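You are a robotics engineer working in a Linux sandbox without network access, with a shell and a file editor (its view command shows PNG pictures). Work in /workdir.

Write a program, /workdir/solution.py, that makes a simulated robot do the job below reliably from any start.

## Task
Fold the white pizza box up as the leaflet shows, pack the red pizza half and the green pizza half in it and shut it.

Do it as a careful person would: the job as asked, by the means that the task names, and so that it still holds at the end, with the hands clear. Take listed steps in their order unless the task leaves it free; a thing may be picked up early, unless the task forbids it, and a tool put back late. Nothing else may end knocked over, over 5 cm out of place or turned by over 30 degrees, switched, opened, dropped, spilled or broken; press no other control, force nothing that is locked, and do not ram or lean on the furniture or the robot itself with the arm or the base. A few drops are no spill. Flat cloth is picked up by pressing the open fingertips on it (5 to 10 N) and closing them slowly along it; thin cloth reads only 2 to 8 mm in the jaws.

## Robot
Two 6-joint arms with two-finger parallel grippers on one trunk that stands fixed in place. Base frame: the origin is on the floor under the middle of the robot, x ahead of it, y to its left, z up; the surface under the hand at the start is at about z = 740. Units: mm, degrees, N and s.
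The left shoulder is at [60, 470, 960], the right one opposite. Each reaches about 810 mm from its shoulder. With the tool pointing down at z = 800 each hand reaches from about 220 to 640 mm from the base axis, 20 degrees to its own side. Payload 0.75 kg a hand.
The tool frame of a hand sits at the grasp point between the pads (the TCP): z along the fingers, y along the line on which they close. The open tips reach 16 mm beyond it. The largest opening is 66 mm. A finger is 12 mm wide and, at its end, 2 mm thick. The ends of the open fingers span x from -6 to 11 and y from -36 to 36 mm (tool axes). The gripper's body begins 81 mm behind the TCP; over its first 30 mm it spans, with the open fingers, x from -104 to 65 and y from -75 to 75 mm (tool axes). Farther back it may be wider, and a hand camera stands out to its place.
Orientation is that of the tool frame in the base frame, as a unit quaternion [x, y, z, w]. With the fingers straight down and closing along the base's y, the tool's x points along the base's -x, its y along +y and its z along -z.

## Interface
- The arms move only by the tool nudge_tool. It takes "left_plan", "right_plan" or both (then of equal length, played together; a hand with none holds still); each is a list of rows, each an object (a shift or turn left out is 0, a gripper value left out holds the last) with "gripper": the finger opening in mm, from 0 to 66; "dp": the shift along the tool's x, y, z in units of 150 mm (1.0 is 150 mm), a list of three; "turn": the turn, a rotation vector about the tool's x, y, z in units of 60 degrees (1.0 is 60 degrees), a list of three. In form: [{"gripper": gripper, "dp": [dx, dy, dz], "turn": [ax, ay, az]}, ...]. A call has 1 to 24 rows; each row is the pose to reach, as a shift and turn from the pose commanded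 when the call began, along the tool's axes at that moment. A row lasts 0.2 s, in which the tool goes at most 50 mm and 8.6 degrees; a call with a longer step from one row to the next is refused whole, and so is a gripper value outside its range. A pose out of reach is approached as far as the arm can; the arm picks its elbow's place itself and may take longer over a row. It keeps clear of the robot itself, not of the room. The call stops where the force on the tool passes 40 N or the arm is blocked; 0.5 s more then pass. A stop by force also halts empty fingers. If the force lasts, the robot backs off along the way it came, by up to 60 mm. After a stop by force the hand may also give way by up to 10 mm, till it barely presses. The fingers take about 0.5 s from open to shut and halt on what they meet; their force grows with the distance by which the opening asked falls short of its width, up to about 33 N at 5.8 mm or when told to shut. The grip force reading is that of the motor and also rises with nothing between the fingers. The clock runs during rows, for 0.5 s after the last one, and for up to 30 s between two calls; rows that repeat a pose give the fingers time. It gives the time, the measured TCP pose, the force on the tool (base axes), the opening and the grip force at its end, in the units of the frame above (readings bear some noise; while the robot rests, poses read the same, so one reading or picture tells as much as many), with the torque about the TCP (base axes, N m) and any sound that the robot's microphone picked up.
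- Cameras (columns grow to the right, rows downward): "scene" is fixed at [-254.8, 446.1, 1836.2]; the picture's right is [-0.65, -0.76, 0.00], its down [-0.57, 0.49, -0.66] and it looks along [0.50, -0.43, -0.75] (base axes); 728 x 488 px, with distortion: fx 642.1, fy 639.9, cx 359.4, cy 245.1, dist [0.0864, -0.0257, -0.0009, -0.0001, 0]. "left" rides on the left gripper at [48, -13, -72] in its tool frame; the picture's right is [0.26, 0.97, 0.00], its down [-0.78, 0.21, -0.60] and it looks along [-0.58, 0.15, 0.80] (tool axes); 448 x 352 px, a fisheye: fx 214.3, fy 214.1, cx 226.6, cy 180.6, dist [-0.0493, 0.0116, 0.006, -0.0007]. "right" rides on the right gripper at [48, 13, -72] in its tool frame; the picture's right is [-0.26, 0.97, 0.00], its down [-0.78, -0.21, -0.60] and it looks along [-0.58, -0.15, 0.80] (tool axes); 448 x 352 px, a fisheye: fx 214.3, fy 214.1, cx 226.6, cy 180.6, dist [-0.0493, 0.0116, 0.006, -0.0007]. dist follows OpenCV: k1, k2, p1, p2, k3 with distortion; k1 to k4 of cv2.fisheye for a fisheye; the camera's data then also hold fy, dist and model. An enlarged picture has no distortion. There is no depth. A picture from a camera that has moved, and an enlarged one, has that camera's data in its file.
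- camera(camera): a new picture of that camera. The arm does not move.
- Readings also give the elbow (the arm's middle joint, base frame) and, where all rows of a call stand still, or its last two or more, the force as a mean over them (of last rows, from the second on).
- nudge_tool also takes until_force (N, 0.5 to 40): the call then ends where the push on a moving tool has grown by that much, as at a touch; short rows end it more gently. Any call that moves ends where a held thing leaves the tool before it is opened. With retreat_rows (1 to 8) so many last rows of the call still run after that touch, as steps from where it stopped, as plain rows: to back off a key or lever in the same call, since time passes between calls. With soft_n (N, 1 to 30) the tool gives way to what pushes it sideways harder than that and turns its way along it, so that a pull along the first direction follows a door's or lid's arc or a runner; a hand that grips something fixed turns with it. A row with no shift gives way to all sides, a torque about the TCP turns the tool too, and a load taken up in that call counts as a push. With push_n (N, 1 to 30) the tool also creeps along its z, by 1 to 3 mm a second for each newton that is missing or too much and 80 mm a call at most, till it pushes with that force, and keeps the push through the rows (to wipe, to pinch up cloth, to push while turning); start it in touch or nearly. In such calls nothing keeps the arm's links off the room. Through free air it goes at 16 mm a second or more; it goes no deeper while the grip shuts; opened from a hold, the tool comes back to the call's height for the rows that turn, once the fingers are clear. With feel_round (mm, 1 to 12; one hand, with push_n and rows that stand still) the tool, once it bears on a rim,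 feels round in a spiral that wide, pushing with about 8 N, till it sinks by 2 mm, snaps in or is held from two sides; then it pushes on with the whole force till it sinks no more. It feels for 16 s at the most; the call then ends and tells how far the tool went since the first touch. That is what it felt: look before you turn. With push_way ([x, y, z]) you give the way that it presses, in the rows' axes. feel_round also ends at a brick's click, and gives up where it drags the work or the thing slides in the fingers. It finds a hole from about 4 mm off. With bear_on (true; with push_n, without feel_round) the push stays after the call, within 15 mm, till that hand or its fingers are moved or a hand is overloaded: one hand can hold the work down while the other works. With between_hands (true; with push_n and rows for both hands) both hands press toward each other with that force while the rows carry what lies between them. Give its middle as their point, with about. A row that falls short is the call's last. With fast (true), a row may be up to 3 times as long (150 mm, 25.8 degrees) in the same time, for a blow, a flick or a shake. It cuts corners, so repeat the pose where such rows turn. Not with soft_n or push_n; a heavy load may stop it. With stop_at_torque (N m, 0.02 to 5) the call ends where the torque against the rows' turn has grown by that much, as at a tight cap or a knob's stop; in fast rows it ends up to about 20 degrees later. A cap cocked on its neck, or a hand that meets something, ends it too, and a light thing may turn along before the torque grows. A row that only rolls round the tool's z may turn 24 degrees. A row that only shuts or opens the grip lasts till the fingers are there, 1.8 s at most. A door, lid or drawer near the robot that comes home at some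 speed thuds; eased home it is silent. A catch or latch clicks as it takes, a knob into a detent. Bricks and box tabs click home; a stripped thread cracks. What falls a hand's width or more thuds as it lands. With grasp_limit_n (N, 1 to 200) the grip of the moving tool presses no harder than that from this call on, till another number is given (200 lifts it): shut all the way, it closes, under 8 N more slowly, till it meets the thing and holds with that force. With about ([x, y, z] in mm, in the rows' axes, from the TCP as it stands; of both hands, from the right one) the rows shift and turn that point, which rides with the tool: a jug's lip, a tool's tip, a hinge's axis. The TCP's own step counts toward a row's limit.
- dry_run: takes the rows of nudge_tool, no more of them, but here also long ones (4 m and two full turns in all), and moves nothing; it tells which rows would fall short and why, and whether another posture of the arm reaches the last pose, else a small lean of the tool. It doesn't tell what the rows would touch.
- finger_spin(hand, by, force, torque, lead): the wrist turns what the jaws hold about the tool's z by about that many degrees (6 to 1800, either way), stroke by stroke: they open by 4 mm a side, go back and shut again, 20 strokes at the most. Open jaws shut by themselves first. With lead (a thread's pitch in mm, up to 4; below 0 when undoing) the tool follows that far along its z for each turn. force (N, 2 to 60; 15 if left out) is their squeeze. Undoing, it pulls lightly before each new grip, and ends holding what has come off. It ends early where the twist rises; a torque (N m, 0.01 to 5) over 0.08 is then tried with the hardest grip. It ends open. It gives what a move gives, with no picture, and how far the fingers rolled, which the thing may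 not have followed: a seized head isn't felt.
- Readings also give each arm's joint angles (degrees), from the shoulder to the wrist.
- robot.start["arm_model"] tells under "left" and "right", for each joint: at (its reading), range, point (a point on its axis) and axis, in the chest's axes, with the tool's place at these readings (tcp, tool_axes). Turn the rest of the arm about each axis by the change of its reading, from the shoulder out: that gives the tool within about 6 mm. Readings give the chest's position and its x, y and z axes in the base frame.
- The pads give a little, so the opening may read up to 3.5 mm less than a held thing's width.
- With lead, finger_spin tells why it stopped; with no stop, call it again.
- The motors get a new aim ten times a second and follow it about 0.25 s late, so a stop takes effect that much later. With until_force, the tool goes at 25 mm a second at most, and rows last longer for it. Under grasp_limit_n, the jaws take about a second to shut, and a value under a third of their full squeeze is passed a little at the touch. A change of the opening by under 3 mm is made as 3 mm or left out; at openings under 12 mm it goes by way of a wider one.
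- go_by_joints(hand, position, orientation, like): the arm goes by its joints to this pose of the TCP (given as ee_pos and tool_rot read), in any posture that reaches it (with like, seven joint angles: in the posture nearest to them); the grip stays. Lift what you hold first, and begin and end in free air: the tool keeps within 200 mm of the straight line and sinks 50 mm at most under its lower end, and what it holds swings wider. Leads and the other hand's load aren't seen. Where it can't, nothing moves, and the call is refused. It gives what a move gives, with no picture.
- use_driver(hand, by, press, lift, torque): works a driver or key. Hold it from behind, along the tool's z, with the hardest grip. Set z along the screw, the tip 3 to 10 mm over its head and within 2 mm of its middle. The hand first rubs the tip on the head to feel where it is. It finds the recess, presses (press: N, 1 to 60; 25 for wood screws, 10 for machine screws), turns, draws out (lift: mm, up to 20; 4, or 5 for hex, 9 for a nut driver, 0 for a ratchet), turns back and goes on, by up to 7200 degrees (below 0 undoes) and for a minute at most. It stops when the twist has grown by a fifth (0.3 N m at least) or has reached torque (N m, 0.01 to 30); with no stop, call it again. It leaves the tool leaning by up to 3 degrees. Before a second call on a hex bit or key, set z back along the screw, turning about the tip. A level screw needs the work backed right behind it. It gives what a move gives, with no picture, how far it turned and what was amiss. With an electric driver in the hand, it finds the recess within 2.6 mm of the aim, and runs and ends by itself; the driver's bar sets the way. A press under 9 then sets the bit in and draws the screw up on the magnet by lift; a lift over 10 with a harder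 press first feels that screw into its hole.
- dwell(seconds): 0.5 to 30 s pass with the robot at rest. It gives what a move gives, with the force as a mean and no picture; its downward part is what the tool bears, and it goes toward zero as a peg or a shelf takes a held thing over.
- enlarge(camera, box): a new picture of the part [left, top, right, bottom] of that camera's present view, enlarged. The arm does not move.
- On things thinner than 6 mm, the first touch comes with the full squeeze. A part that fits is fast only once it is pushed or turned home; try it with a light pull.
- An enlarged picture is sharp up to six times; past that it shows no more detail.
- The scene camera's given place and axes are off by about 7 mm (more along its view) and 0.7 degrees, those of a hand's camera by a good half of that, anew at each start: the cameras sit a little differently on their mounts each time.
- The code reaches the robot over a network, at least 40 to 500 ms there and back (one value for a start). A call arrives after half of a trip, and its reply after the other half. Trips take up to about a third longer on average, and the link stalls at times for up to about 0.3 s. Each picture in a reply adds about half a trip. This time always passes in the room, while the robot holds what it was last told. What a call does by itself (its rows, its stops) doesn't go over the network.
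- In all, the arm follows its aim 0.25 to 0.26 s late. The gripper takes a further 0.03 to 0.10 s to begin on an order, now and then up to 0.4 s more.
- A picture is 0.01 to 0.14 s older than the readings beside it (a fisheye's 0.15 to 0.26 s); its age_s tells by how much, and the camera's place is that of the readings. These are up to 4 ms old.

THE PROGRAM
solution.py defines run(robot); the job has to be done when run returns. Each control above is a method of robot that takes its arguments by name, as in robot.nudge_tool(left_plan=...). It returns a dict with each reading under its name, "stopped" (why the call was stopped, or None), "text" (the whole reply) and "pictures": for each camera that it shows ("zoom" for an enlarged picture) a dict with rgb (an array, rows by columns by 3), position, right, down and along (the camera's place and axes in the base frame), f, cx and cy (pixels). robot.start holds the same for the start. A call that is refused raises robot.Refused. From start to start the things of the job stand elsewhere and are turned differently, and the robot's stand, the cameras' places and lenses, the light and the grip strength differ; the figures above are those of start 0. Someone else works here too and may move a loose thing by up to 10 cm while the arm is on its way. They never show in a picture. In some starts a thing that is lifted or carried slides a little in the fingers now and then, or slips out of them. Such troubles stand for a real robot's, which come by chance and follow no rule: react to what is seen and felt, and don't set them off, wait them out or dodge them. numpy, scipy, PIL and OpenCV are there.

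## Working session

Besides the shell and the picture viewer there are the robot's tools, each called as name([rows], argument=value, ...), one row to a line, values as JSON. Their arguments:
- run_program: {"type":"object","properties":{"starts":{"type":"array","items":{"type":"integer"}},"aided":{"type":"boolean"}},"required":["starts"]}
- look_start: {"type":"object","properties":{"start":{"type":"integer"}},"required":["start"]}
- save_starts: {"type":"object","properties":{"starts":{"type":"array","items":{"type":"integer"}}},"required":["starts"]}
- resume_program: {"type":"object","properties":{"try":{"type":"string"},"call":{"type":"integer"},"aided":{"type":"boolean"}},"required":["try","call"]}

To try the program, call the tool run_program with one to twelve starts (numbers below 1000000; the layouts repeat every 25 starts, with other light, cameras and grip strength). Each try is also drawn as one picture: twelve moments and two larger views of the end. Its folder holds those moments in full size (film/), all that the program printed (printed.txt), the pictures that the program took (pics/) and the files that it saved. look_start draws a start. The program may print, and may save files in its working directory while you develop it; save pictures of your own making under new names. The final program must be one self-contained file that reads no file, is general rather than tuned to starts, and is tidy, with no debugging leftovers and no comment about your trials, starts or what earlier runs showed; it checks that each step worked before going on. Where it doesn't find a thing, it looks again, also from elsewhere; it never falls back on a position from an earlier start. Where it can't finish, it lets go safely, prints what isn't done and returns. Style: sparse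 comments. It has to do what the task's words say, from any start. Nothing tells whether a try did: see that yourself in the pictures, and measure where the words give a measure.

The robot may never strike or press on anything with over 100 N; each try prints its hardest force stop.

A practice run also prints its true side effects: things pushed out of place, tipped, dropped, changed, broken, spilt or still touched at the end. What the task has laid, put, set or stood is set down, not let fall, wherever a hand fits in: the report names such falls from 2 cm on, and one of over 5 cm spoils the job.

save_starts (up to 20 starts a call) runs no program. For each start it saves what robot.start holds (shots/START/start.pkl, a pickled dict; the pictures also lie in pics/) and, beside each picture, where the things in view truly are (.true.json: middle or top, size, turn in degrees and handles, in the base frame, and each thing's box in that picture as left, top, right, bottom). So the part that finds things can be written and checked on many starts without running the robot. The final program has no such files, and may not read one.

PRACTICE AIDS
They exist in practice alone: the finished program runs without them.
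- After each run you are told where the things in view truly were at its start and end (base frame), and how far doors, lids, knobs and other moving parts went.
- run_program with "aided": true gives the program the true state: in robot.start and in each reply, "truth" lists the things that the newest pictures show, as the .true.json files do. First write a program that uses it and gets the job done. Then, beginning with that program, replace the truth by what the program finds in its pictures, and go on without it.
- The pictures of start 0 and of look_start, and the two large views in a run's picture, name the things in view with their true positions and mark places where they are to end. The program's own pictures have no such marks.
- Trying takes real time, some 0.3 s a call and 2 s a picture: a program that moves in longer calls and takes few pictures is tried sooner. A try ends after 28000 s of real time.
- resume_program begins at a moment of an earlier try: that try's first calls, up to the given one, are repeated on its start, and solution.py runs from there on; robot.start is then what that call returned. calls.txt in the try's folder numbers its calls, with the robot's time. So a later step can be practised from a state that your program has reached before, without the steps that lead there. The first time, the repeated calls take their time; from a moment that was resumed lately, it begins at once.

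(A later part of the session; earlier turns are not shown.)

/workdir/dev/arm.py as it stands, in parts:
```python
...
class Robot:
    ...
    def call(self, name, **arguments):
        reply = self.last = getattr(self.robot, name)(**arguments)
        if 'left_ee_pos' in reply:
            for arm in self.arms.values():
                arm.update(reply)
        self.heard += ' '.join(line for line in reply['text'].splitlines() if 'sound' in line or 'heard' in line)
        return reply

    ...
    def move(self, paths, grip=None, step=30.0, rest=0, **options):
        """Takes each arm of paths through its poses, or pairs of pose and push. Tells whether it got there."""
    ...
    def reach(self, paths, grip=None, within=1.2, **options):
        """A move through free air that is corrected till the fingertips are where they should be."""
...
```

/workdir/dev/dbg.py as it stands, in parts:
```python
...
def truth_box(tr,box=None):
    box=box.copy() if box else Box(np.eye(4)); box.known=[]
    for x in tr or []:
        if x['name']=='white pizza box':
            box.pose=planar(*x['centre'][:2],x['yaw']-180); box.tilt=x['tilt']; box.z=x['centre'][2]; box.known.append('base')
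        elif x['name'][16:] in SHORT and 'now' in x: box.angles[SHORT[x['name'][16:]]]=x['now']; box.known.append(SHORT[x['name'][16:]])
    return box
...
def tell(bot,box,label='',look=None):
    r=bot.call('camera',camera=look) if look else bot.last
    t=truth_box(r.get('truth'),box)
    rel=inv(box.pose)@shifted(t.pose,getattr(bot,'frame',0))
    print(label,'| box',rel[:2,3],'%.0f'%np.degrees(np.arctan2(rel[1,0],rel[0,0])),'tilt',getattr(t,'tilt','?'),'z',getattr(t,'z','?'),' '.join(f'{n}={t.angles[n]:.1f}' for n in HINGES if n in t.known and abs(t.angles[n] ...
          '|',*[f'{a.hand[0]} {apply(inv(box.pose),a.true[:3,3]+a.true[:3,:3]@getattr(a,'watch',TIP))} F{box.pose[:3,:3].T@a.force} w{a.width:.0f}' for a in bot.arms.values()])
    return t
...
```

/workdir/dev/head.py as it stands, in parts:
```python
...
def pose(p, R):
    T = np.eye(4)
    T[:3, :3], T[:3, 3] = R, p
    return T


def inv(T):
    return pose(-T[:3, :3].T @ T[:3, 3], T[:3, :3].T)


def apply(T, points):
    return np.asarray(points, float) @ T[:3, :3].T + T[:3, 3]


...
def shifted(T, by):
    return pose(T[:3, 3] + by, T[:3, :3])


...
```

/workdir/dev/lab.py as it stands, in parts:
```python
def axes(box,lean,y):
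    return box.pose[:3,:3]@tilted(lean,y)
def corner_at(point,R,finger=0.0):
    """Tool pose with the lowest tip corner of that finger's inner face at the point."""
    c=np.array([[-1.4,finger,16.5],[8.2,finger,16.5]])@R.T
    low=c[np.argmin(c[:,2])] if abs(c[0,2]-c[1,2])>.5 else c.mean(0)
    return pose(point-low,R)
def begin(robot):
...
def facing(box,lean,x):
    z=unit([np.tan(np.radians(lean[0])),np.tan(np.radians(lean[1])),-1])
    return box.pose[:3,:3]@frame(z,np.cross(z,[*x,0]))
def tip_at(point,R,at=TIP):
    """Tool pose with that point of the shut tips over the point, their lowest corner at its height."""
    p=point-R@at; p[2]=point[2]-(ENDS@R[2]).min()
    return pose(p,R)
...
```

resume_program(try="009_start9", call=18, aided=true)

```text
start 9: the program ran to its end; ended at 118 s after 72 calls; force stops 0; side effects: pizza box is still touched; picture: runs/022_start9/film.png
truly, at the start (base frame, mm): white pizza box middle [383.0, 38.0, 741.0], turned 174.0 degrees; red pizza half middle [574.0, 71.0, 756.0], turned 92.0 degrees; white pizza box inside top [383.0, 36.0, 743.0], turned 174.0 degrees; green pizza half middle [576.0, -19.0, 756.0], turned -88.0 degrees; white pizza box lid middle [364.0, -139.0, 741.0], turned to 0.0 degrees (shut 90.0, open 0.0); white pizza box lid flap middle [355.0, -221.0, 741.0], turned to 0.0 degrees (shut 90.0, open 0.0); white pizza box left lid wing middle [452.0, -152.0, 741.0], turned to 0.0 degrees (shut 90.0, open 0.0); white pizza box right front ear middle [295.0, 142.0, 741.0], turned to -0.0 degrees (shut 90.0, open 0.0); white pizza box right lid wing middle [275.0, -132.0, 741.0], turned to 0.0 degrees (shut 90.0, open 0.0); white pizza box back wall middle [373.0, -53.0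, 741.0], turned to -0.0 degrees (shut 90.0, open 0.0); white pizza box front wall middle [393.0, 129.0, 741.0], turned to -0.0 degrees (shut 90.0, open 0.0); white pizza box wall top middle [396.0, 155.0, 741.0], turned to -0.0 degrees (shut 90.0, open 0.0); white pizza box right side middle [284.0, 49.0, 741.0], turned to -0.0 degrees (shut 90.0, open 0.0); white pizza box inner wall middle [399.0, 180.0, 741.0], turned to 0.0 degrees (shut 90.0, open 0.0); white pizza box left back ear middle [471.0, -63.0, 741.0], turned to 0.0 degrees (shut 90.0, open 0.0); white pizza box right back ear middle [275.0, -42.0, 741.0], turned to 0.0 degrees (shut 90.0, open 0.0)
truly, at the end (base frame, mm): white pizza box middle [384.0, 38.0, 741.0], turned 174.0 degrees; red pizza half middle [574.0, 71.0, 756.0], turned 92.0 degrees; white pizza box inside top [384.0, 37.0, 743.0], turned 174.0 degrees; green pizza half middle [576.0, -19.0, 756.0], turned -88.0 degrees; white pizza box right side middle [286.0, 49.0, 741.0], turned to -0.0 degrees (shut 90.0, open 0.0); white pizza box left side middle [483.0, 27.0, 742.0], turned to 0.0 degrees (shut 90.0, open 0.0); white pizza box back wall middle [374.0, -53.0, 742.0], turned to 0.0 degrees (shut 90.0, open 0.0); white pizza box right front ear middle [296.0, 143.0, 742.0], turned to 0.0 degrees (shut 90.0, open 0.0); white pizza box left back ear middle [472.0, -63.0, 742.0], turned to 0.1 degrees (shut 90.0, open 0.0); white pizza box right back ear middle [276.0, -41.0, 742.0], turned to 0.0 degrees (shut 90.0, open 0.0); white pizza box front wall middle [395.0, 129.0, 742.0], turned to 0.0 degrees (shut 90.0, open 0.0); white pizza box left front ear middle [493.0, 121.0, 742.0], turned to 0.0 degrees (shut 90.0, open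 0.0); white pizza box wall top middle [398.0, 155.0, 742.0], turned to -0.0 degrees (shut 90.0, open 0.0); toy serving board middle [575.0, 26.0, 744.0], turned -88.0 degrees; white pizza box inner wall middle [400.0, 181.0, 742.0], turned to -0.0 degrees (shut 90.0, open 0.0); white pizza box lid middle [364.0, -139.0, 742.0], turned to -0.0 degrees (shut 90.0, open 0.0)
truly, parts that move: white pizza box lid turns from 90 (shut) to 0 (open) degrees: 0 at the start, 0 to 0 on the way, -0 at the end; white pizza box lid flap turns from 90 (shut) to 0 (open) degrees: 0 at the start, 0 to 0 on the way, 0 at the end; white pizza box left lid wing turns from 90 (shut) to 0 (open) degrees: 0 at the start, 0 to 0 on the way, 0 at the end; white pizza box right front ear turns from 90 (shut) to 0 (open) degrees: -0 at the start, -0 to -0 on the way, 0 at the end; white pizza box right lid wing turns from 90 (shut) to 0 (open) degrees: 0 at the start, 0 to 0 on the way, 0 at the end; white pizza box back wall turns from 90 (shut) to 0 (open) degrees: -0 at the start, -0 to -0 on the way, 0 at the end; white pizza box front wall turns from 90 (shut) to 0 (open) degrees: -0 at the start, -0 to -0 on the way, 0 at the end; white pizza box wall top turns from 90 (shut) to 0 (open) degrees: -0 at the start, -0 to -0 on the way, -0 at the end
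(5, 0) 9 z0 -1.3 -121.1,-1.2:0.0 -120.9,-0.2:1.2 -120.9,-0.2:1.3 -120.9,2.6:5.1 -121.0,4.7:7.6 -113.2,11.1:-0.0 -100.3,17.0:-0.0 Ft -1.8
(10, 0) 9 z0 -0.9 -121.1,-0.9:-0.0 -121.1,-1.0:0.0 -121.1,1.0:2.6 -120.9,4.6:7.1 -120.5,6.3:9.4 -100.2,17.3:0.1 Ft -6.8
(20, 0) 9 z0 -0.4 -121.1,-0.5:0.0 -121.1,-0.5:0.1 -120.9,2.1:3.2 -120.8,4.1:6.1 -101.8,14.4:-0.0 Ft -6.1
(5, -12) 9 z0 0.2 -120.4,0.6:0.1 -120.4,1.7:0.5 -120.3,3.2:2.6 -120.0,5.4:5.5 -99.1,15.0:0.3 Ft -6.4
(5, -25) 9 z0 1.7 -120.0,1.7:0.0 -120.1,2.0:0.6 -119.9,3.1:1.8 -119.6,6.1:5.4 -119.1,10.0:10.1 -102.0,19.5:-0.0 Ft -6.3
(12, -25) 9 z0 1.7 -119.4,2.1:-0.0 -119.6,2.9:-0.0 -102.6,9.4:-0.0 Ft -4.8
(5, 0) 5 z0 -1.2 -124.0,-1.2:-0.0 -120.1,-1.2:0.1 -120.1,0.1:1.6 -120.4,2.4:3.8 -110.2,10.3:1.0 Ft -2.4
 | box [1.3 0.8] 0 tilt 0 z 741.0  | l [-112.1    8.6   23.3] F[ 0.1 -0.8 -5.5] w66 r [46.3  0.7  4.9] F[ 2.5  3.4 19.5] w0
```

```bash
cd /workdir && cat > dev/e9.py <<'E'
def run(robot):
    bot,box=begin(robot); L,R=bot.left,bot.right
    P=lambda *p:apply(box.pose,p); V=lambda *p:box.pose[:3,:3]@p
    RR=facing(box,(-12,28),(0,-1)); Y=8; L.watch=np.array([3.4,-33,16.5])
    bot.reach({R:tip_at(P(45,0,12),RR),L:corner_at(P(-125,Y,25),axes(box,(5,-5),[1,0,0]),-33)},grip={R:0})
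    H=tip_at(P(45,0,3),RR)
    bot.move({R:[H,(H,V(0,0,-20))]},step=5)
    bot.call('camera',camera='scene')
    def now():
        t=truth_box(bot.last['truth'],box); return t.angles['sideR'],apply(inv(box.pose)@L.true,L.watch),apply(inv(box.pose),apply(shifted(t.pose,bot.frame),[-121.2,Y,0]))[0]
    for lean in ((5,-3),(10,-3),(20,-3),(5,-25),(10,-25)):
      for f,step in ((16,2),(16,8),(26,2),(26,8)):
        e=now()[2]
        RL=axes(box,lean,[1,0,0]); C=lambda x,z:corner_at(P(e+x,Y,z),RL,-33); out=[]
        bot.reach({L:C(-4,12)},within=2)
        bot.move({L:[C(-4,0),(C(-4,0),V(0,0,-6)),(C(2,0),V(7,0,-7)),(C(1,0),V(f,0,-7))],R:[(H,V(0,0,-20))]*3+[(H,V(-f/2,0,-20))]},step=5); a,p0,e1=now(); out.append('%.1f,%.1f:%.1f'%(p0[0]-e1,p0[2],a))
        bot.move({L:[(C(1,0),V(f,0,-1)),(C(5,20),V(f,0,0))]},step=step); a,p,e1=now(); out.append('%.1f,%.1f:%.1f'%(p[0]-e1,p[2],a)); F=L.force
        bot.move({L:[C(0,p[2]),C(-10,p[2])],R:(H,V(0,0,-20))}); out.append('set %.1f'%now()[0])
        print(lean,f,step,*out,F.round())
        bot.move({L:[C(-10,28),C(9,28),C(9,3),(C(9,3),V(0,0,-10)),C(9,25)]},step=15)
        if now()[0]>.7: print('   stays',now()[0])
    tell(bot,box)
E
./mk @009/cal dbg lab e9
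```

```text
009_start9 [['18', '25.0', 's', 'dwell']]
```

resume_program(try="009_start9", call=18, aided=true)

```text
start 9: the program ran to its end; ended at 267 s after 123 calls; force stops 0; side effects: pizza box is still touched; picture: runs/023_start9/film.png
truly, at the start (base frame, mm): white pizza box middle [383.0, 38.0, 741.0], turned 174.0 degrees; red pizza half middle [574.0, 71.0, 756.0], turned 92.0 degrees; white pizza box inside top [383.0, 36.0, 743.0], turned 174.0 degrees; green pizza half middle [576.0, -19.0, 756.0], turned -88.0 degrees; white pizza box lid middle [364.0, -139.0, 741.0], turned to 0.0 degrees (shut 90.0, open 0.0); white pizza box lid flap middle [355.0, -221.0, 741.0], turned to 0.0 degrees (shut 90.0, open 0.0); white pizza box left lid wing middle [452.0, -152.0, 741.0], turned to 0.0 degrees (shut 90.0, open 0.0); white pizza box right front ear middle [295.0, 142.0, 741.0], turned to -0.0 degrees (shut 90.0, open 0.0); white pizza box right lid wing middle [275.0, -132.0, 741.0], turned to 0.0 degrees (shut 90.0, open 0.0); white pizza box back wall middle [373.0, -53.0, 741.0], turned to -0.0 degrees (shut 90.0, open 0.0); white pizza box front wall middle [393.0, 129.0, 741.0], turned to -0.0 degrees (shut 90.0, open 0.0); white pizza box wall top middle [396.0, 155.0, 741.0], turned to -0.0 degrees (shut 90.0, open 0.0); white pizza box right side middle [284.0, 49.0, 741.0], turned to -0.0 degrees (shut 90.0, open 0.0); white pizza box inner wall middle [399.0, 180.0, 741.0], turned to 0.0 degrees (shut 90.0, open 0.0); white pizza box left back ear middle [471.0, -63.0, 741.0], turned to 0.0 degrees (shut 90.0, open 0.0); white pizza box right back ear middle [275.0, -42.0, 741.0], turned to 0.0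 degrees (shut 90.0, open 0.0)
truly, at the end (base frame, mm): white pizza box middle [382.0, 42.0, 741.0], turned 172.0 degrees; red pizza half middle [574.0, 71.0, 756.0], turned 92.0 degrees; white pizza box inside top [382.0, 41.0, 743.0], turned 172.0 degrees; green pizza half middle [576.0, -19.0, 756.0], turned -88.0 degrees; white pizza box right side middle [294.0, 54.0, 760.0], turned to 54.2 degrees (shut 90.0, open 0.0); white pizza box left side middle [481.0, 29.0, 742.0], turned to 0.1 degrees (shut 90.0, open 0.0); white pizza box right front ear middle [307.0, 148.0, 760.0], turned to 0.0 degrees (shut 90.0, open 0.0); white pizza box back wall middle [370.0, -49.0, 742.0], turned to 0.0 degrees (shut 90.0, open 0.0); white pizza box right back ear middle [281.0, -36.0, 760.0], turned to 0.0 degrees (shut 90.0, open 0.0); white pizza box left back ear middle [468.0, -62.0, 742.0], turned to 0.1 degrees (shut 90.0, open 0.0); white pizza box front wall middle [395.0, 133.0, 742.0], turned to 0.1 degrees (shut 90.0, open 0.0); white pizza box left front ear middle [493.0, 122.0, 742.0], turned to 0.0 degrees (shut 90.0, open 0.0); white pizza box wall top middle [399.0, 159.0, 742.0], turned to -0.0 degrees (shut 90.0, open 0.0); toy serving board middle [575.0, 26.0, 744.0], turned -88.0 degrees; white pizza box inner wall middle [402.0, 184.0, 742.0], turned to -0.0 degrees (shut 90.0, open 0.0); white pizza box lid middle [358.0, -134.0, 742.0], turned to -0.0 degrees (shut 90.0, open 0.0)
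truly, parts that move: white pizza box lid turns from 90 (shut) to 0 (open) degrees: 0 at the start, 0 to 0 on the way, -0 at the end; white pizza box lid flap turns from 90 (shut) to 0 (open) degrees: 0 at the start, 0 to 0 on the way, 0 at the end; white pizza box left lid wing turns from 90 (shut) to 0 (open) degrees: 0 at the start, 0 to 0 on the way, 0 at the end; white pizza box right front ear turns from 90 (shut) to 0 (open) degrees: -0 at the start, -0 to -0 on the way, 0 at the end; white pizza box right lid wing turns from 90 (shut) to 0 (open) degrees: 0 at the start, 0 to 0 on the way, 0 at the end; white pizza box back wall turns from 90 (shut) to 0 (open) degrees: -0 at the start, -0 to -0 on the way, 0 at the end; white pizza box front wall turns from 90 (shut) to 0 (open) degrees: -0 at the start, -0 to 0.1 on the way, 0.1 at the end; white pizza box wall top turns from 90 (shut) to 0 (open) degrees: -0 at the start, -0 to -0 on the way, -0 at the end
(5, -3) 16 2 -0.2,-1.1:0.0 3.3,17.4:24.2 set 6.7 [-13.   2.  -5.]
   stays 5.3
(5, -3) 16 8 -0.1,-0.3:6.3 6.7,19.6:33.5 set 13.1 [-12.   2.  -4.]
   stays 8.0
(5, -3) 26 2 0.3,-1.0:8.1 40.8,25.8:85.3 set 42.5 [-3. -3. -7.]
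   stays 42.5
(5, -3) 26 8 41.1,2.5:77.2 40.5,21.4:85.1 set 44.6 [-6.  1. -9.]
   stays 45.2
(10, -3) 16 2 26.8,0.9:55.1 31.8,23.2:70.0 set 44.6 [-2. -1. -7.]
   stays 44.6
(10, -3) 16 8 25.8,2.3:54.9 31.6,22.7:69.8 set 44.6 [-1. -2. -6.]
   stays 44.6
(10, -3) 26 2 40.4,3.5:72.5 41.5,22.5:87.1 set 46.4 [-6.  0. -9.]
   stays 46.4
(10, -3) 26 8 40.9,2.5:72.8 41.2,21.7:86.3 set 47.2 [-6.  0. -9.]
   stays 47.2
(20, -3) 16 2 26.7,1.4:47.7 30.5,21.8:64.7 set 47.2 [-2.  0. -7.]
   stays 47.2
(20, -3) 16 8 27.0,2.2:48.7 30.7,21.9:65.0 set 47.2 [-2.  1. -6.]
   stays 47.2
(20, -3) 26 2 39.4,2.2:63.0 39.6,21.1:83.5 set 47.2 [-5.  2. -8.]
   stays 47.2
(20, -3) 26 8 39.5,5.0:63.9 40.3,22.7:84.7 set 47.3 [-5.  1. -9.]
   stays 47.3
(5, -25) 16 2 25.6,3.2:57.7 32.4,26.4:72.9 set 47.3 [-2. -1. -7.]
   stays 47.3
(5, -25) 16 8 25.6,3.1:57.6 31.9,25.5:71.9 set 47.3 [-2.  0. -8.]
   stays 47.3
(5, -25) 26 2 40.4,6.3:77.2 45.1,28.0:94.3 set 50.1 [-6.  1. -8.]
   stays 50.1
(5, -25) 26 8 40.6,6.4:77.2 46.5,29.6:97.5 set 52.0 [-5.  1. -7.]
   stays 52.0
(10, -25) 16 2 28.9,4.9:59.4 34.5,26.5:75.3 set 52.0 [-2.  0. -6.]
   stays 52.0
(10, -25) 16 8 26.1,4.7:56.5 33.2,27.2:73.7 set 52.0 [-3.  0. -7.]
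   stays 52.0
(10, -25) 26 2 40.0,7.1:74.8 46.3,30.8:96.7 set 53.3 [-4.  1. -8.]
   stays 53.3
(10, -25) 26 8 40.2,6.7:75.5 47.3,30.0:97.7 set 54.2 [-4.  1. -7.]
   stays 54.2
 | box [-1.2  4.5] -2 tilt 0 z 741.0 sideR=54.2 | l [-111.3    6.4   24.8] F[ 2.1 -1.7 -4.7] w66 r [43.3  2.9  4.8] F[-0.5 -0.9 18.4] w0
```

```bash
cd /workdir && ls dev runs tmp && cat mk && wc -l dev/*.py
```

```text
dev:
arm.py
base0.py
cal.py
cal1.py
cal2.py
cal3.py
cal4.py
dbg.py
e1.py
e2.py
e3.py
e4.py
e5.py
e6.py
e7.py
e8.py
e9.py
fing.py
fr1.py
fr2.py
head.py
lab.py
model.py
plot.py
vision.py

runs:
003_start5
004_start9
005_start11
005_start17
006_start11
007_start11
007_start3
008_start11
009_start9
010_start9
011_start9
012_start9
013_start9
014_start9
015_start9
016_start9
017_start9
018_start9
019_start9
020_start9
021_start9
022_start9
023_start9

tmp:
a.png
b.png
fitk.py
geo.py
m0.png
m1.png
m2.png
mont.py
plat.py
rect.py
rect2.py
s0.png
tops.py
#!/usr/bin/env python3
"""mk [@run/ck_name] parts...: builds solution.py"""
import sys,base64,py_compile,glob,pickle
args=sys.argv[1:]; ck=[a[1:] for a in args if a[0]=='@']; parts=[a for a in args if a[0]!='@']
text=''.join(open(f'/workdir/dev/{n}.py').read() for n in ['head','model','arm','vision','cal']+parts)
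if ck:
    run,name=ck[0].split('/')
    f=glob.glob(f'/workdir/runs/{run}*/ck_{name}.pkl')[0]; raw=open(f,'rb').read()
    text+=f"\nSTATE='{base64.b64encode(raw).decode()}'\n"
    clock=pickle.loads(raw)['clock']; d=f.rsplit('/',1)[0]
    calls=[l.split() for l in open(d+'/calls.txt')]
    print(d.split('/')[-1],[c for c in calls if len(c)>3 and c[3]=='dwell' and abs(float(c[1])-clock)<.35])
open('/workdir/solution.py','w').write(text); py_compile.compile('/workdir/solution.py')
  225 dev/arm.py
   68 dev/base0.py
   56 dev/cal.py
   56 dev/cal1.py
   38 dev/cal2.py
   19 dev/cal3.py
   18 dev/cal4.py
   73 dev/dbg.py
   18 dev/e1.py
   26 dev/e2.py
   32 dev/e3.py
   26 dev/e4.py
   19 dev/e5.py
   24 dev/e6.py
   21 dev/e7.py
   29 dev/e8.py
   22 dev/e9.py
   61 dev/fing.py
   14 dev/fr1.py
   16 dev/fr2.py
   85 dev/head.py
   28 dev/lab.py
   81 dev/model.py
   13 dev/plot.py
  236 dev/vision.py
 1304 total
```

```bash
cd /workdir && cat dev/head.py dev/model.py dev/arm.py
```

```text
"""Folds the pizza box as its leaflet shows, packs both pizza halves in it and shuts it."""
import cv2
import numpy as np
from scipy.ndimage import map_coordinates
from scipy.optimize import least_squares
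from scipy.spatial.transform import Rotation

HANDS = ('left', 'right')
TABLE = 740.0
UP = np.array([0.0, 0.0, 1.0])


class Failed(Exception):
    pass


# ---------------------------------------------------------------- geometry
def unit(v):
    v = np.asarray(v, float)
    return v / np.linalg.norm(v, axis=-1, keepdims=True)


def rot(v):
    angle = np.sqrt(v[0] ** 2 + v[1] ** 2 + v[2] ** 2)
    if angle < 1e-12:
        return np.eye(3)
    x, y, z = v[0] / angle, v[1] / angle, v[2] / angle
    K = np.array([[0, -z, y], [z, 0, -x], [-y, x, 0]])
    return np.eye(3) + np.sin(angle) * K + (1 - np.cos(angle)) * K @ K


def rotvec(R):
    return Rotation.from_matrix(R).as_rotvec()


def pose(p, R):
    T = np.eye(4)
    T[:3, :3], T[:3, 3] = R, p
    return T


def inv(T):
    return pose(-T[:3, :3].T @ T[:3, 3], T[:3, :3].T)


def apply(T, points):
    return np.asarray(points, float) @ T[:3, :3].T + T[:3, 3]


def small(x):
    """The pose of a shift in mm and a rotation vector in degrees."""
    return pose(x[:3], rot(np.radians(x[3:6])))


def gap(A, B):
    """Shift (mm) and turn (degrees) from A to B, in the outer axes."""
    return np.r_[B[:3, 3] - A[:3, 3], np.degrees(rotvec(B[:3, :3] @ A[:3, :3].T))]


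def shifted(T, by):
    return pose(T[:3, 3] + by, T[:3, :3])


def blend(A, B, t):
    return pose(A[:3, 3] + (B[:3, 3] - A[:3, 3]) * t, A[:3, :3] @ rot(rotvec(A[:3, :3].T @ B[:3, :3]) * t))


def planar(x, y, yaw):
    return pose([x, y, TABLE], rot(UP * np.radians(yaw)))


def frame(z, y):
    z = unit(z)
    y = unit(np.asarray(y, float) - z * np.dot(y, z))
    return np.column_stack([np.cross(y, z), y, z])


def sind(a):
    return np.sin(np.radians(a))


def cosd(a):
    return np.cos(np.radians(a))


# ---------------------------------------------------------------- the box
# Box frame: origin on the table under the middle of the base, +Y to the front wall, +X to the left side.
CARD = 3.0


def mirrored(points):
    return [(-x, y) for x, y in points[::-1]]


def whole(half):
    return half + mirrored(half)


def blank_panels():
    """Name -> (parent, point on the crease, way from the crease into the panel, outline when flat)."""
    panels = {
        'base': (None, (0, 0), (0, 0), whole([(76.5, -69), (76.5, 69)])),
        'front': ('base', (0, 69), (0, 1), whole([(76.5, 69), (77.8, 75), (77.8, 114)])),
        'top': ('front', (0, 114), (0, 1), whole([(73.5, 114), (73.5, 121)])),
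        'inner': ('top', (0, 121), (0, 1), whole([(73.5, 121), (70.6, 164.3), (59, 164.3), (57, 167.3),
                                                  (26, 167.3), (24, 164.3)])),
        'back': ('base', (0, -69), (0, -1), whole([(76.5, -114), (76.5, -69)])),
        'lid': ('back', (0, -114), (0, -1), whole([(72.5, -242), (72.5, -114)])),
        'flap': ('lid', (0, -242), (0, -1), whole([(55.7, -278.7), (67, -242)])),
    }
    pairs = {
        'side': ('base', (76.5, 0), (1, 0), [(76.5, -66), (121.2, -66), (121.2, 66), (76.5, 66)]),
        'fear': ('side', (0, 66), (0, 1), [(79.6, 66), (119.5, 66), (119.5, 105), (109.5, 125), (79.6, 125)]),
        'bear': ('side', (0, -66), (0, -1), [(79.6, -117.6), (109.5, -117.6), (119.5, -98), (119.5, -66), (79.6, -66)]),
        'wing': ('lid', (72.2, 0), (1, 0), [(72.2, -235.3), (108.9, -221), (108.9, -160.6), (101.5, -146.5),
                                            (93.5, -134.5), (86.5, -126.5), (79, -122), (72.2, -120.8)]),
    }
    for name, (parent, (x, y), (u, v), outline) in pairs.items():
        paired = parent == 'side'
        panels[name + 'L'] = (parent + 'L' * paired, (x, y), (u, v), outline)
        panels[name + 'R'] = (parent + 'R' * paired, (-x, y), (-u, v), mirrored(outline))
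    return panels


PANELS = blank_panels()
NAMES = list(PANELS)
HINGES = NAMES[1:]
SLOTS = [[(x, 61), (x, 65.6), (x + 36, 65.6), (x + 36, 61)] for x in (-59.5, 23.5)]


def panel_poses(angles):
    """Each panel's map from the flat blank's middle plane to the box frame."""
    poses = {'base': pose([0, 0, CARD / 2], np.eye(3))}
    for name in HINGES:
        parent, (x, y), (u, v), _ = PANELS[name]
        R = rot(np.array([v, -u, 0.0]) * np.radians(angles.get(name, 0.0)))
        poses[name] = poses[parent] @ pose(np.array([x, y, 0.0]) - R @ [x, y, 0.0], R)
    return poses


def within(outline, xy):
    inside = np.zeros(len(xy), bool)
    for (x0, y0), (x1, y1) in zip(outline, outline[1:] + outline[:1]):
        if y0 != y1:
            inside ^= ((y0 > xy[:, 1]) != (y1 > xy[:, 1])) & (xy[:, 0] < x0 + (xy[:, 1] - y0) * (x1 - x0) / (y1 - y0))
    return inside


def edge_samples(spacing=4.0):
    """Points along all outlines: panel, place, outward normal and whether the edge is a crease."""
    rows = []
    for k, name in enumerate(NAMES):
        for outline in [PANELS[name][3]] + (SLOTS if name == 'base' else []):
            for a, b in zip(outline, outline[1:] + outline[:1]):
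                a, b = np.array(a, float), np.array(b, float)
                n = int(round(np.linalg.norm(b - a) / spacing))
                out = unit([b[1] - a[1], a[0] - b[0]])
                rows += [(k, *(a + (b - a) * (i + .5) / n), *out) for i in range(n)]
    rows = np.array(rows)
    beyond = rows[:, 1:3] + .8 * rows[:, 3:5]
    crease = np.any([within(PANELS[n][3], beyond) & (rows[:, 0] != k) for k, n in enumerate(NAMES)], axis=0)
    flat = np.zeros((len(rows), 1))
    return rows[:, 0].astype(int), np.hstack([rows[:, 1:3], flat]), np.hstack([rows[:, 3:5], flat]), crease


EDGE_PANEL, EDGE_AT, EDGE_OUT, EDGE_CREASE = edge_samples()


# ---------------------------------------------------------------- the arms
TIP = np.array([3.4, 0.0, 16.5])                        # middle of the shut fingertips, tool axes
FRICTION = np.array([.29, .58, .36, .13, .10, .27])     # degrees by which each joint trails its aim
SAG = np.array([0, .135, .135, 0, 0, 0])                # degrees per N m of the arm's own weight
GIVE = np.array([.55, .27, .25, .6, .25, 3.0])          # degrees per N m of a load


def block(x, y, z):
    return np.array([(a, b, c) for a in x for b in y for c in z], float)


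def hand_parts(width, side):
    """Convex hulls that cover the gripper, in tool axes."""
    finger = np.vstack([block((-1.6, 8.4), (0, 2.5), [16.5]), block((-25, 19), (5.5, 25), [-40]),
                        block((-27, 30), (7, 26), (-48, -60)), block((-20, 20), (7, 26), [-78])])
    finger[:, 1] += width / 2
    return [finger, finger * [1, -1, 1], block((-22, 22), (-75, 75), (-76, -106)),
            block((38, 66), (-13 * side - 14, -13 * side + 14), (-71, -95)), block((-36, 32), (-24, 24), (-100, -215)),
            np.vstack([block((-62, -100), (-23, 23), [-100]), block((-30, -114), (-23, 23), (-118, -142))])]


class Arm:
    """An arm's kinematics, with what has been learned of its joint offsets and its camera's mount."""

    def __init__(self, hand, start):
        model = start['arm_model'][hand]
        self.hand, self.side = hand, 1 if hand == 'left' else -1
        self.used = [k for k, axis in enumerate(model['axis']) if np.any(axis)]
        chest = pose(start['chest position'], np.array(start['chest axes']).T)
        self.zero = np.array(model['at'])[self.used]
        self.limits = np.array(model['range'])[self.used]
        self.points = apply(chest, np.array(model['point'])[self.used])
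        self.axes = unit(np.array(model['axis'])[self.used] @ chest[:3, :3].T)
        self.tool = chest @ pose(model['tcp'], Rotation.from_matrix(np.array(model['tool_axes']).T).as_matrix())
        self.offsets, self.base, self.mount, self.bias = np.zeros(6), np.zeros(3), np.zeros(6), np.zeros(6)
        self.update(start)
        self.aim, self.goal, self.push = self.read, self.read, np.zeros(3)

    def update(self, reply):
        self.read = pose(reply[self.hand + '_ee_pos'], Rotation.from_quat(reply[self.hand + '_tool_rot']).as_matrix())
        self.q = np.array(reply[self.hand + '_joint angles'])[self.used]
        self.width = reply[self.hand + '_width']
        self.force = np.array(reply[self.hand + '_force'])
        self.torque = np.array(reply[self.hand + '_torque'])

    def forward(self, q):
        """The tool's pose, each joint's axis and a point on it."""
        R, p = np.eye(3), np.zeros(3)
        axes, points = [], []
        for angle, axis, point in zip(np.radians(q - self.zero), self.axes, self.points):
            axes.append(R @ axis)
            points.append(R @ point + p)
            R = R @ rot(axis * angle)
            p = points[-1] - R @ point
        return pose(p, R) @ self.tool, np.array(axes), np.array(points)

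    def jacobian(self, q):
        T, axes, points = self.forward(q)
        return T, np.vstack([np.cross(axes, T[:3, 3] - points).T * np.pi / 180, axes.T])

    def solve(self, target, q):
        """Joint angles for a pose, found from q on, and how far they miss it."""
        weight = np.array([1, 1, 1, 4, 4, 4.0])
        for _ in range(40):
            T, J = self.jacobian(q)
            miss, J = gap(T, target) * weight, J * weight[:, None]
            step = np.linalg.solve(J.T @ J + .02 * np.eye(6), J.T @ miss)
            if abs(step).max() < .01:
                break
            q = np.clip(q + step * min(1, 12 / abs(step).max()), *self.limits.T)
        return q, np.linalg.norm(miss)

    def joints_for(self, target, q):
        """The joint readings at which the tool truly is at the target."""
        q, miss = self.solve(shifted(target, -self.base), q + self.offsets)
        return q - self.offsets, miss

    def error(self, q):
        """The map from where the tool is read to where it is."""
        return shifted(self.forward(q + self.offsets)[0], self.base) @ inv(self.forward(q)[0])

    def sag(self, q):
        T, axes, points = self.forward(q)
        loads = [(8, 1, .4 * points[1] + .6 * points[2]), (7, 2, .45 * points[2] + .55 * points[4]),
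                 (8, 5, apply(T, [-10, 0, -120]))]
        torque = [sum(w * axes[j] @ np.cross(at - points[j], UP) for w, k, at in loads if k >= j) for j in range(6)]
        return SAG * torque / 1000 + self.bias

    def strain(self, q, push):
        """How far the joints' aims must lie ahead for the fingertips to push with that force."""
        T, axes, points = self.forward(q)
        return GIVE * (np.cross(axes, apply(T, TIP) - points) @ push) / 1000

    @property
    def true(self):
        return self.error(self.q) @ self.read

    @property
    def tip(self):
        return apply(self.true, TIP)

    def parts(self, q=None, width=None):
        """Convex hulls that cover the gripper and the links, in the base frame."""
        T, _, points = self.forward((self.q if q is None else q) + self.offsets)
        hulls = [apply(T, part) for part in hand_parts(self.width if width is None else width, self.side)]
        cube = block((-1, 1), (-1, 1), (-1, 1))
        for a, b, radius in ((1, 2, 42), (2, 4, 32)):
            hulls.append(np.vstack([points[a] + radius * cube, points[b] + radius * cube]))
        return [hull + self.base for hull in hulls]


def tool_at(point, R, finger=0.0):
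    """The tool's pose that puts a fingertip (so far along the tool's y from the middle) at a point."""
    return pose(point - R @ (TIP + [0, finger, 0]), R)


class Robot:
    """Moves the hands to true poses, making up for the joints' offsets, sag and friction."""

    def __init__(self, robot):
        self.robot = robot
        self.arms = {hand: Arm(hand, robot.start) for hand in HANDS}
        self.left, self.right = self.arms.values()
        self.heard = ''

    def call(self, name, **arguments):
        reply = self.last = getattr(self.robot, name)(**arguments)
        if 'left_ee_pos' in reply:
            for arm in self.arms.values():
                arm.update(reply)
        self.heard += ' '.join(line for line in reply['text'].splitlines() if 'sound' in line or 'heard' in line)
        return reply

    def other(self, arm):
        return self.right if arm is self.left else self.left

    def swing(self, arm, target):
        """A long way through free air; it also makes the commanded pose known again."""
        q, _ = arm.joints_for(target, posture(arm, target))
        aim = arm.forward(q + arm.sag(q))[0]
        self.call('go_by_joints', hand=arm.hand, position=aim[:3, 3].tolist(), like=np.insert(q, 2, 0).tolist(),
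                  orientation=Rotation.from_matrix(aim[:3, :3]).as_quat().tolist())
        arm.aim, arm.goal = aim, target

    def aims(self, arm, poses, pushes):
        """Poses to command so that the tool passes through the given ones with the given pushes."""
        q = arm.solve(arm.read, arm.q)[0]
        last = q + arm.strain(q, arm.push)
        way = np.clip((arm.solve(arm.aim, q)[0] - last - arm.sag(q)) / FRICTION, -1, 1)
        aims = []
        for target, push in zip(poses, pushes):
            q, miss = arm.joints_for(target, q)
            if miss > 3:
                raise Failed(f'the {arm.hand} hand does not reach {target[:3, 3].round()}')
            ahead = q + arm.strain(q, push)
            way, last = np.clip(way + (ahead - last) / .07, -1, 1), ahead
            aims.append(arm.forward(ahead + arm.sag(q) + FRICTION * way)[0])
        return aims

    def move(self, paths, grip=None, step=30.0, rest=0, **options):
        """Takes each arm of paths through its poses, or pairs of pose and push. Tells whether it got there."""
        paths = {arm: [p if isinstance(p, tuple) else (p, np.zeros(3)) for p in (path if isinstance(path, list) else [path])]
                 for arm, path in paths.items()}
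        poses, pushes = {arm: [] for arm in paths}, {arm: [] for arm in paths}
        last = {arm: (arm.goal, arm.push) for arm in paths}
        for k in range(max(map(len, paths.values()))):
            ahead = {arm: path[min(k, len(path) - 1)] for arm, path in paths.items()}
            gaps = np.array([np.r_[gap(last[arm][0], ahead[arm][0]), ahead[arm][1] - last[arm][1]] for arm in paths])
            count = int((np.linalg.norm(gaps.reshape(-1, 3, 3), axis=2) / [step, 5.5, 4]).max()) + 1
            for arm in paths:
                for t in np.arange(1, count + 1) / count:
                    poses[arm].append(blend(last[arm][0], ahead[arm][0], t))
                    pushes[arm].append(last[arm][1] * (1 - t) + np.multiply(ahead[arm][1], t))
            last = {arm: (T, np.asarray(push, float)) for arm, (T, push) in ahead.items()}
        aims = {arm: self.aims(arm, poses[arm], pushes[arm]) for arm in paths}
        aims = {arm: aim + aim[-1:] * rest for arm, aim in aims.items()}
        for first in range(0, len(aims[next(iter(aims))]), 24):
            plans = {}
            for arm in paths:
                steps = [inv(arm.aim) @ aim for aim in aims[arm][first:first + 24]]
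                rows = [{'dp': (D[:3, 3] / 150).tolist(), 'turn': (np.degrees(rotvec(D[:3, :3])) / 60).tolist()}
                        for D in steps]
                if grip and arm in grip:
                    rows[0]['gripper'] = float(grip[arm])
                plans[arm.hand + '_plan'] = rows
            reply = self.call('nudge_tool', **plans, **options)
            if reply['stopped']:
                print('stopped:', reply['stopped'])
                for arm in paths:
                    arm.aim, arm.goal, arm.push = arm.read, arm.true, np.zeros(3)
                return False
            for arm in paths:
                arm.aim = aims[arm][first:first + 24][-1]
        for arm in paths:
            arm.goal, arm.push = last[arm]
        return True

    def reach(self, paths, grip=None, within=1.2, **options):
        """A move through free air that is corrected till the fingertips are where they should be."""
        for attempt in range(4):
            before = {arm: arm.q for arm in paths}
            if not self.move(paths, grip, **options):
                return False
            off = {}
            for arm in paths:
                q = arm.solve(arm.read, arm.q)[0]
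                wanted = arm.joints_for(arm.goal, q)[0]
                moved = abs(q - before[arm]) > .15
                arm.bias += np.clip(wanted - q, -.4, .4) * np.where(moved, .5, .35) * [1, 1, 1, .5, 1, .5]
                arm.bias = np.clip(arm.bias, -1.5, 1.5)
                off[arm] = np.linalg.norm(arm.tip - apply(arm.goal, TIP))
            paths, grip = {arm: arm.goal for arm in paths if off[arm] > within}, None
            if not paths:
                break
        return True


def posture(arm, target):
    """A first guess of the joint angles for a pose, with the elbow up and the wrist bent downward."""
    wrist = apply(target, [0, 0, -200]) - arm.points[1]
    q = np.array([-arm.side * np.degrees(np.arctan2(wrist[1], wrist[0])), 20, 100, 0, 50, 0])
    guesses = [arm.solve(target, q + [0, 0, 0, 0, 0, roll]) for roll in (0, -100, 100)]
    return min(guesses, key=lambda g: g[1] + 5 * (g[0][4] < 0) + abs(g[0][5]) / 100)[0]
```

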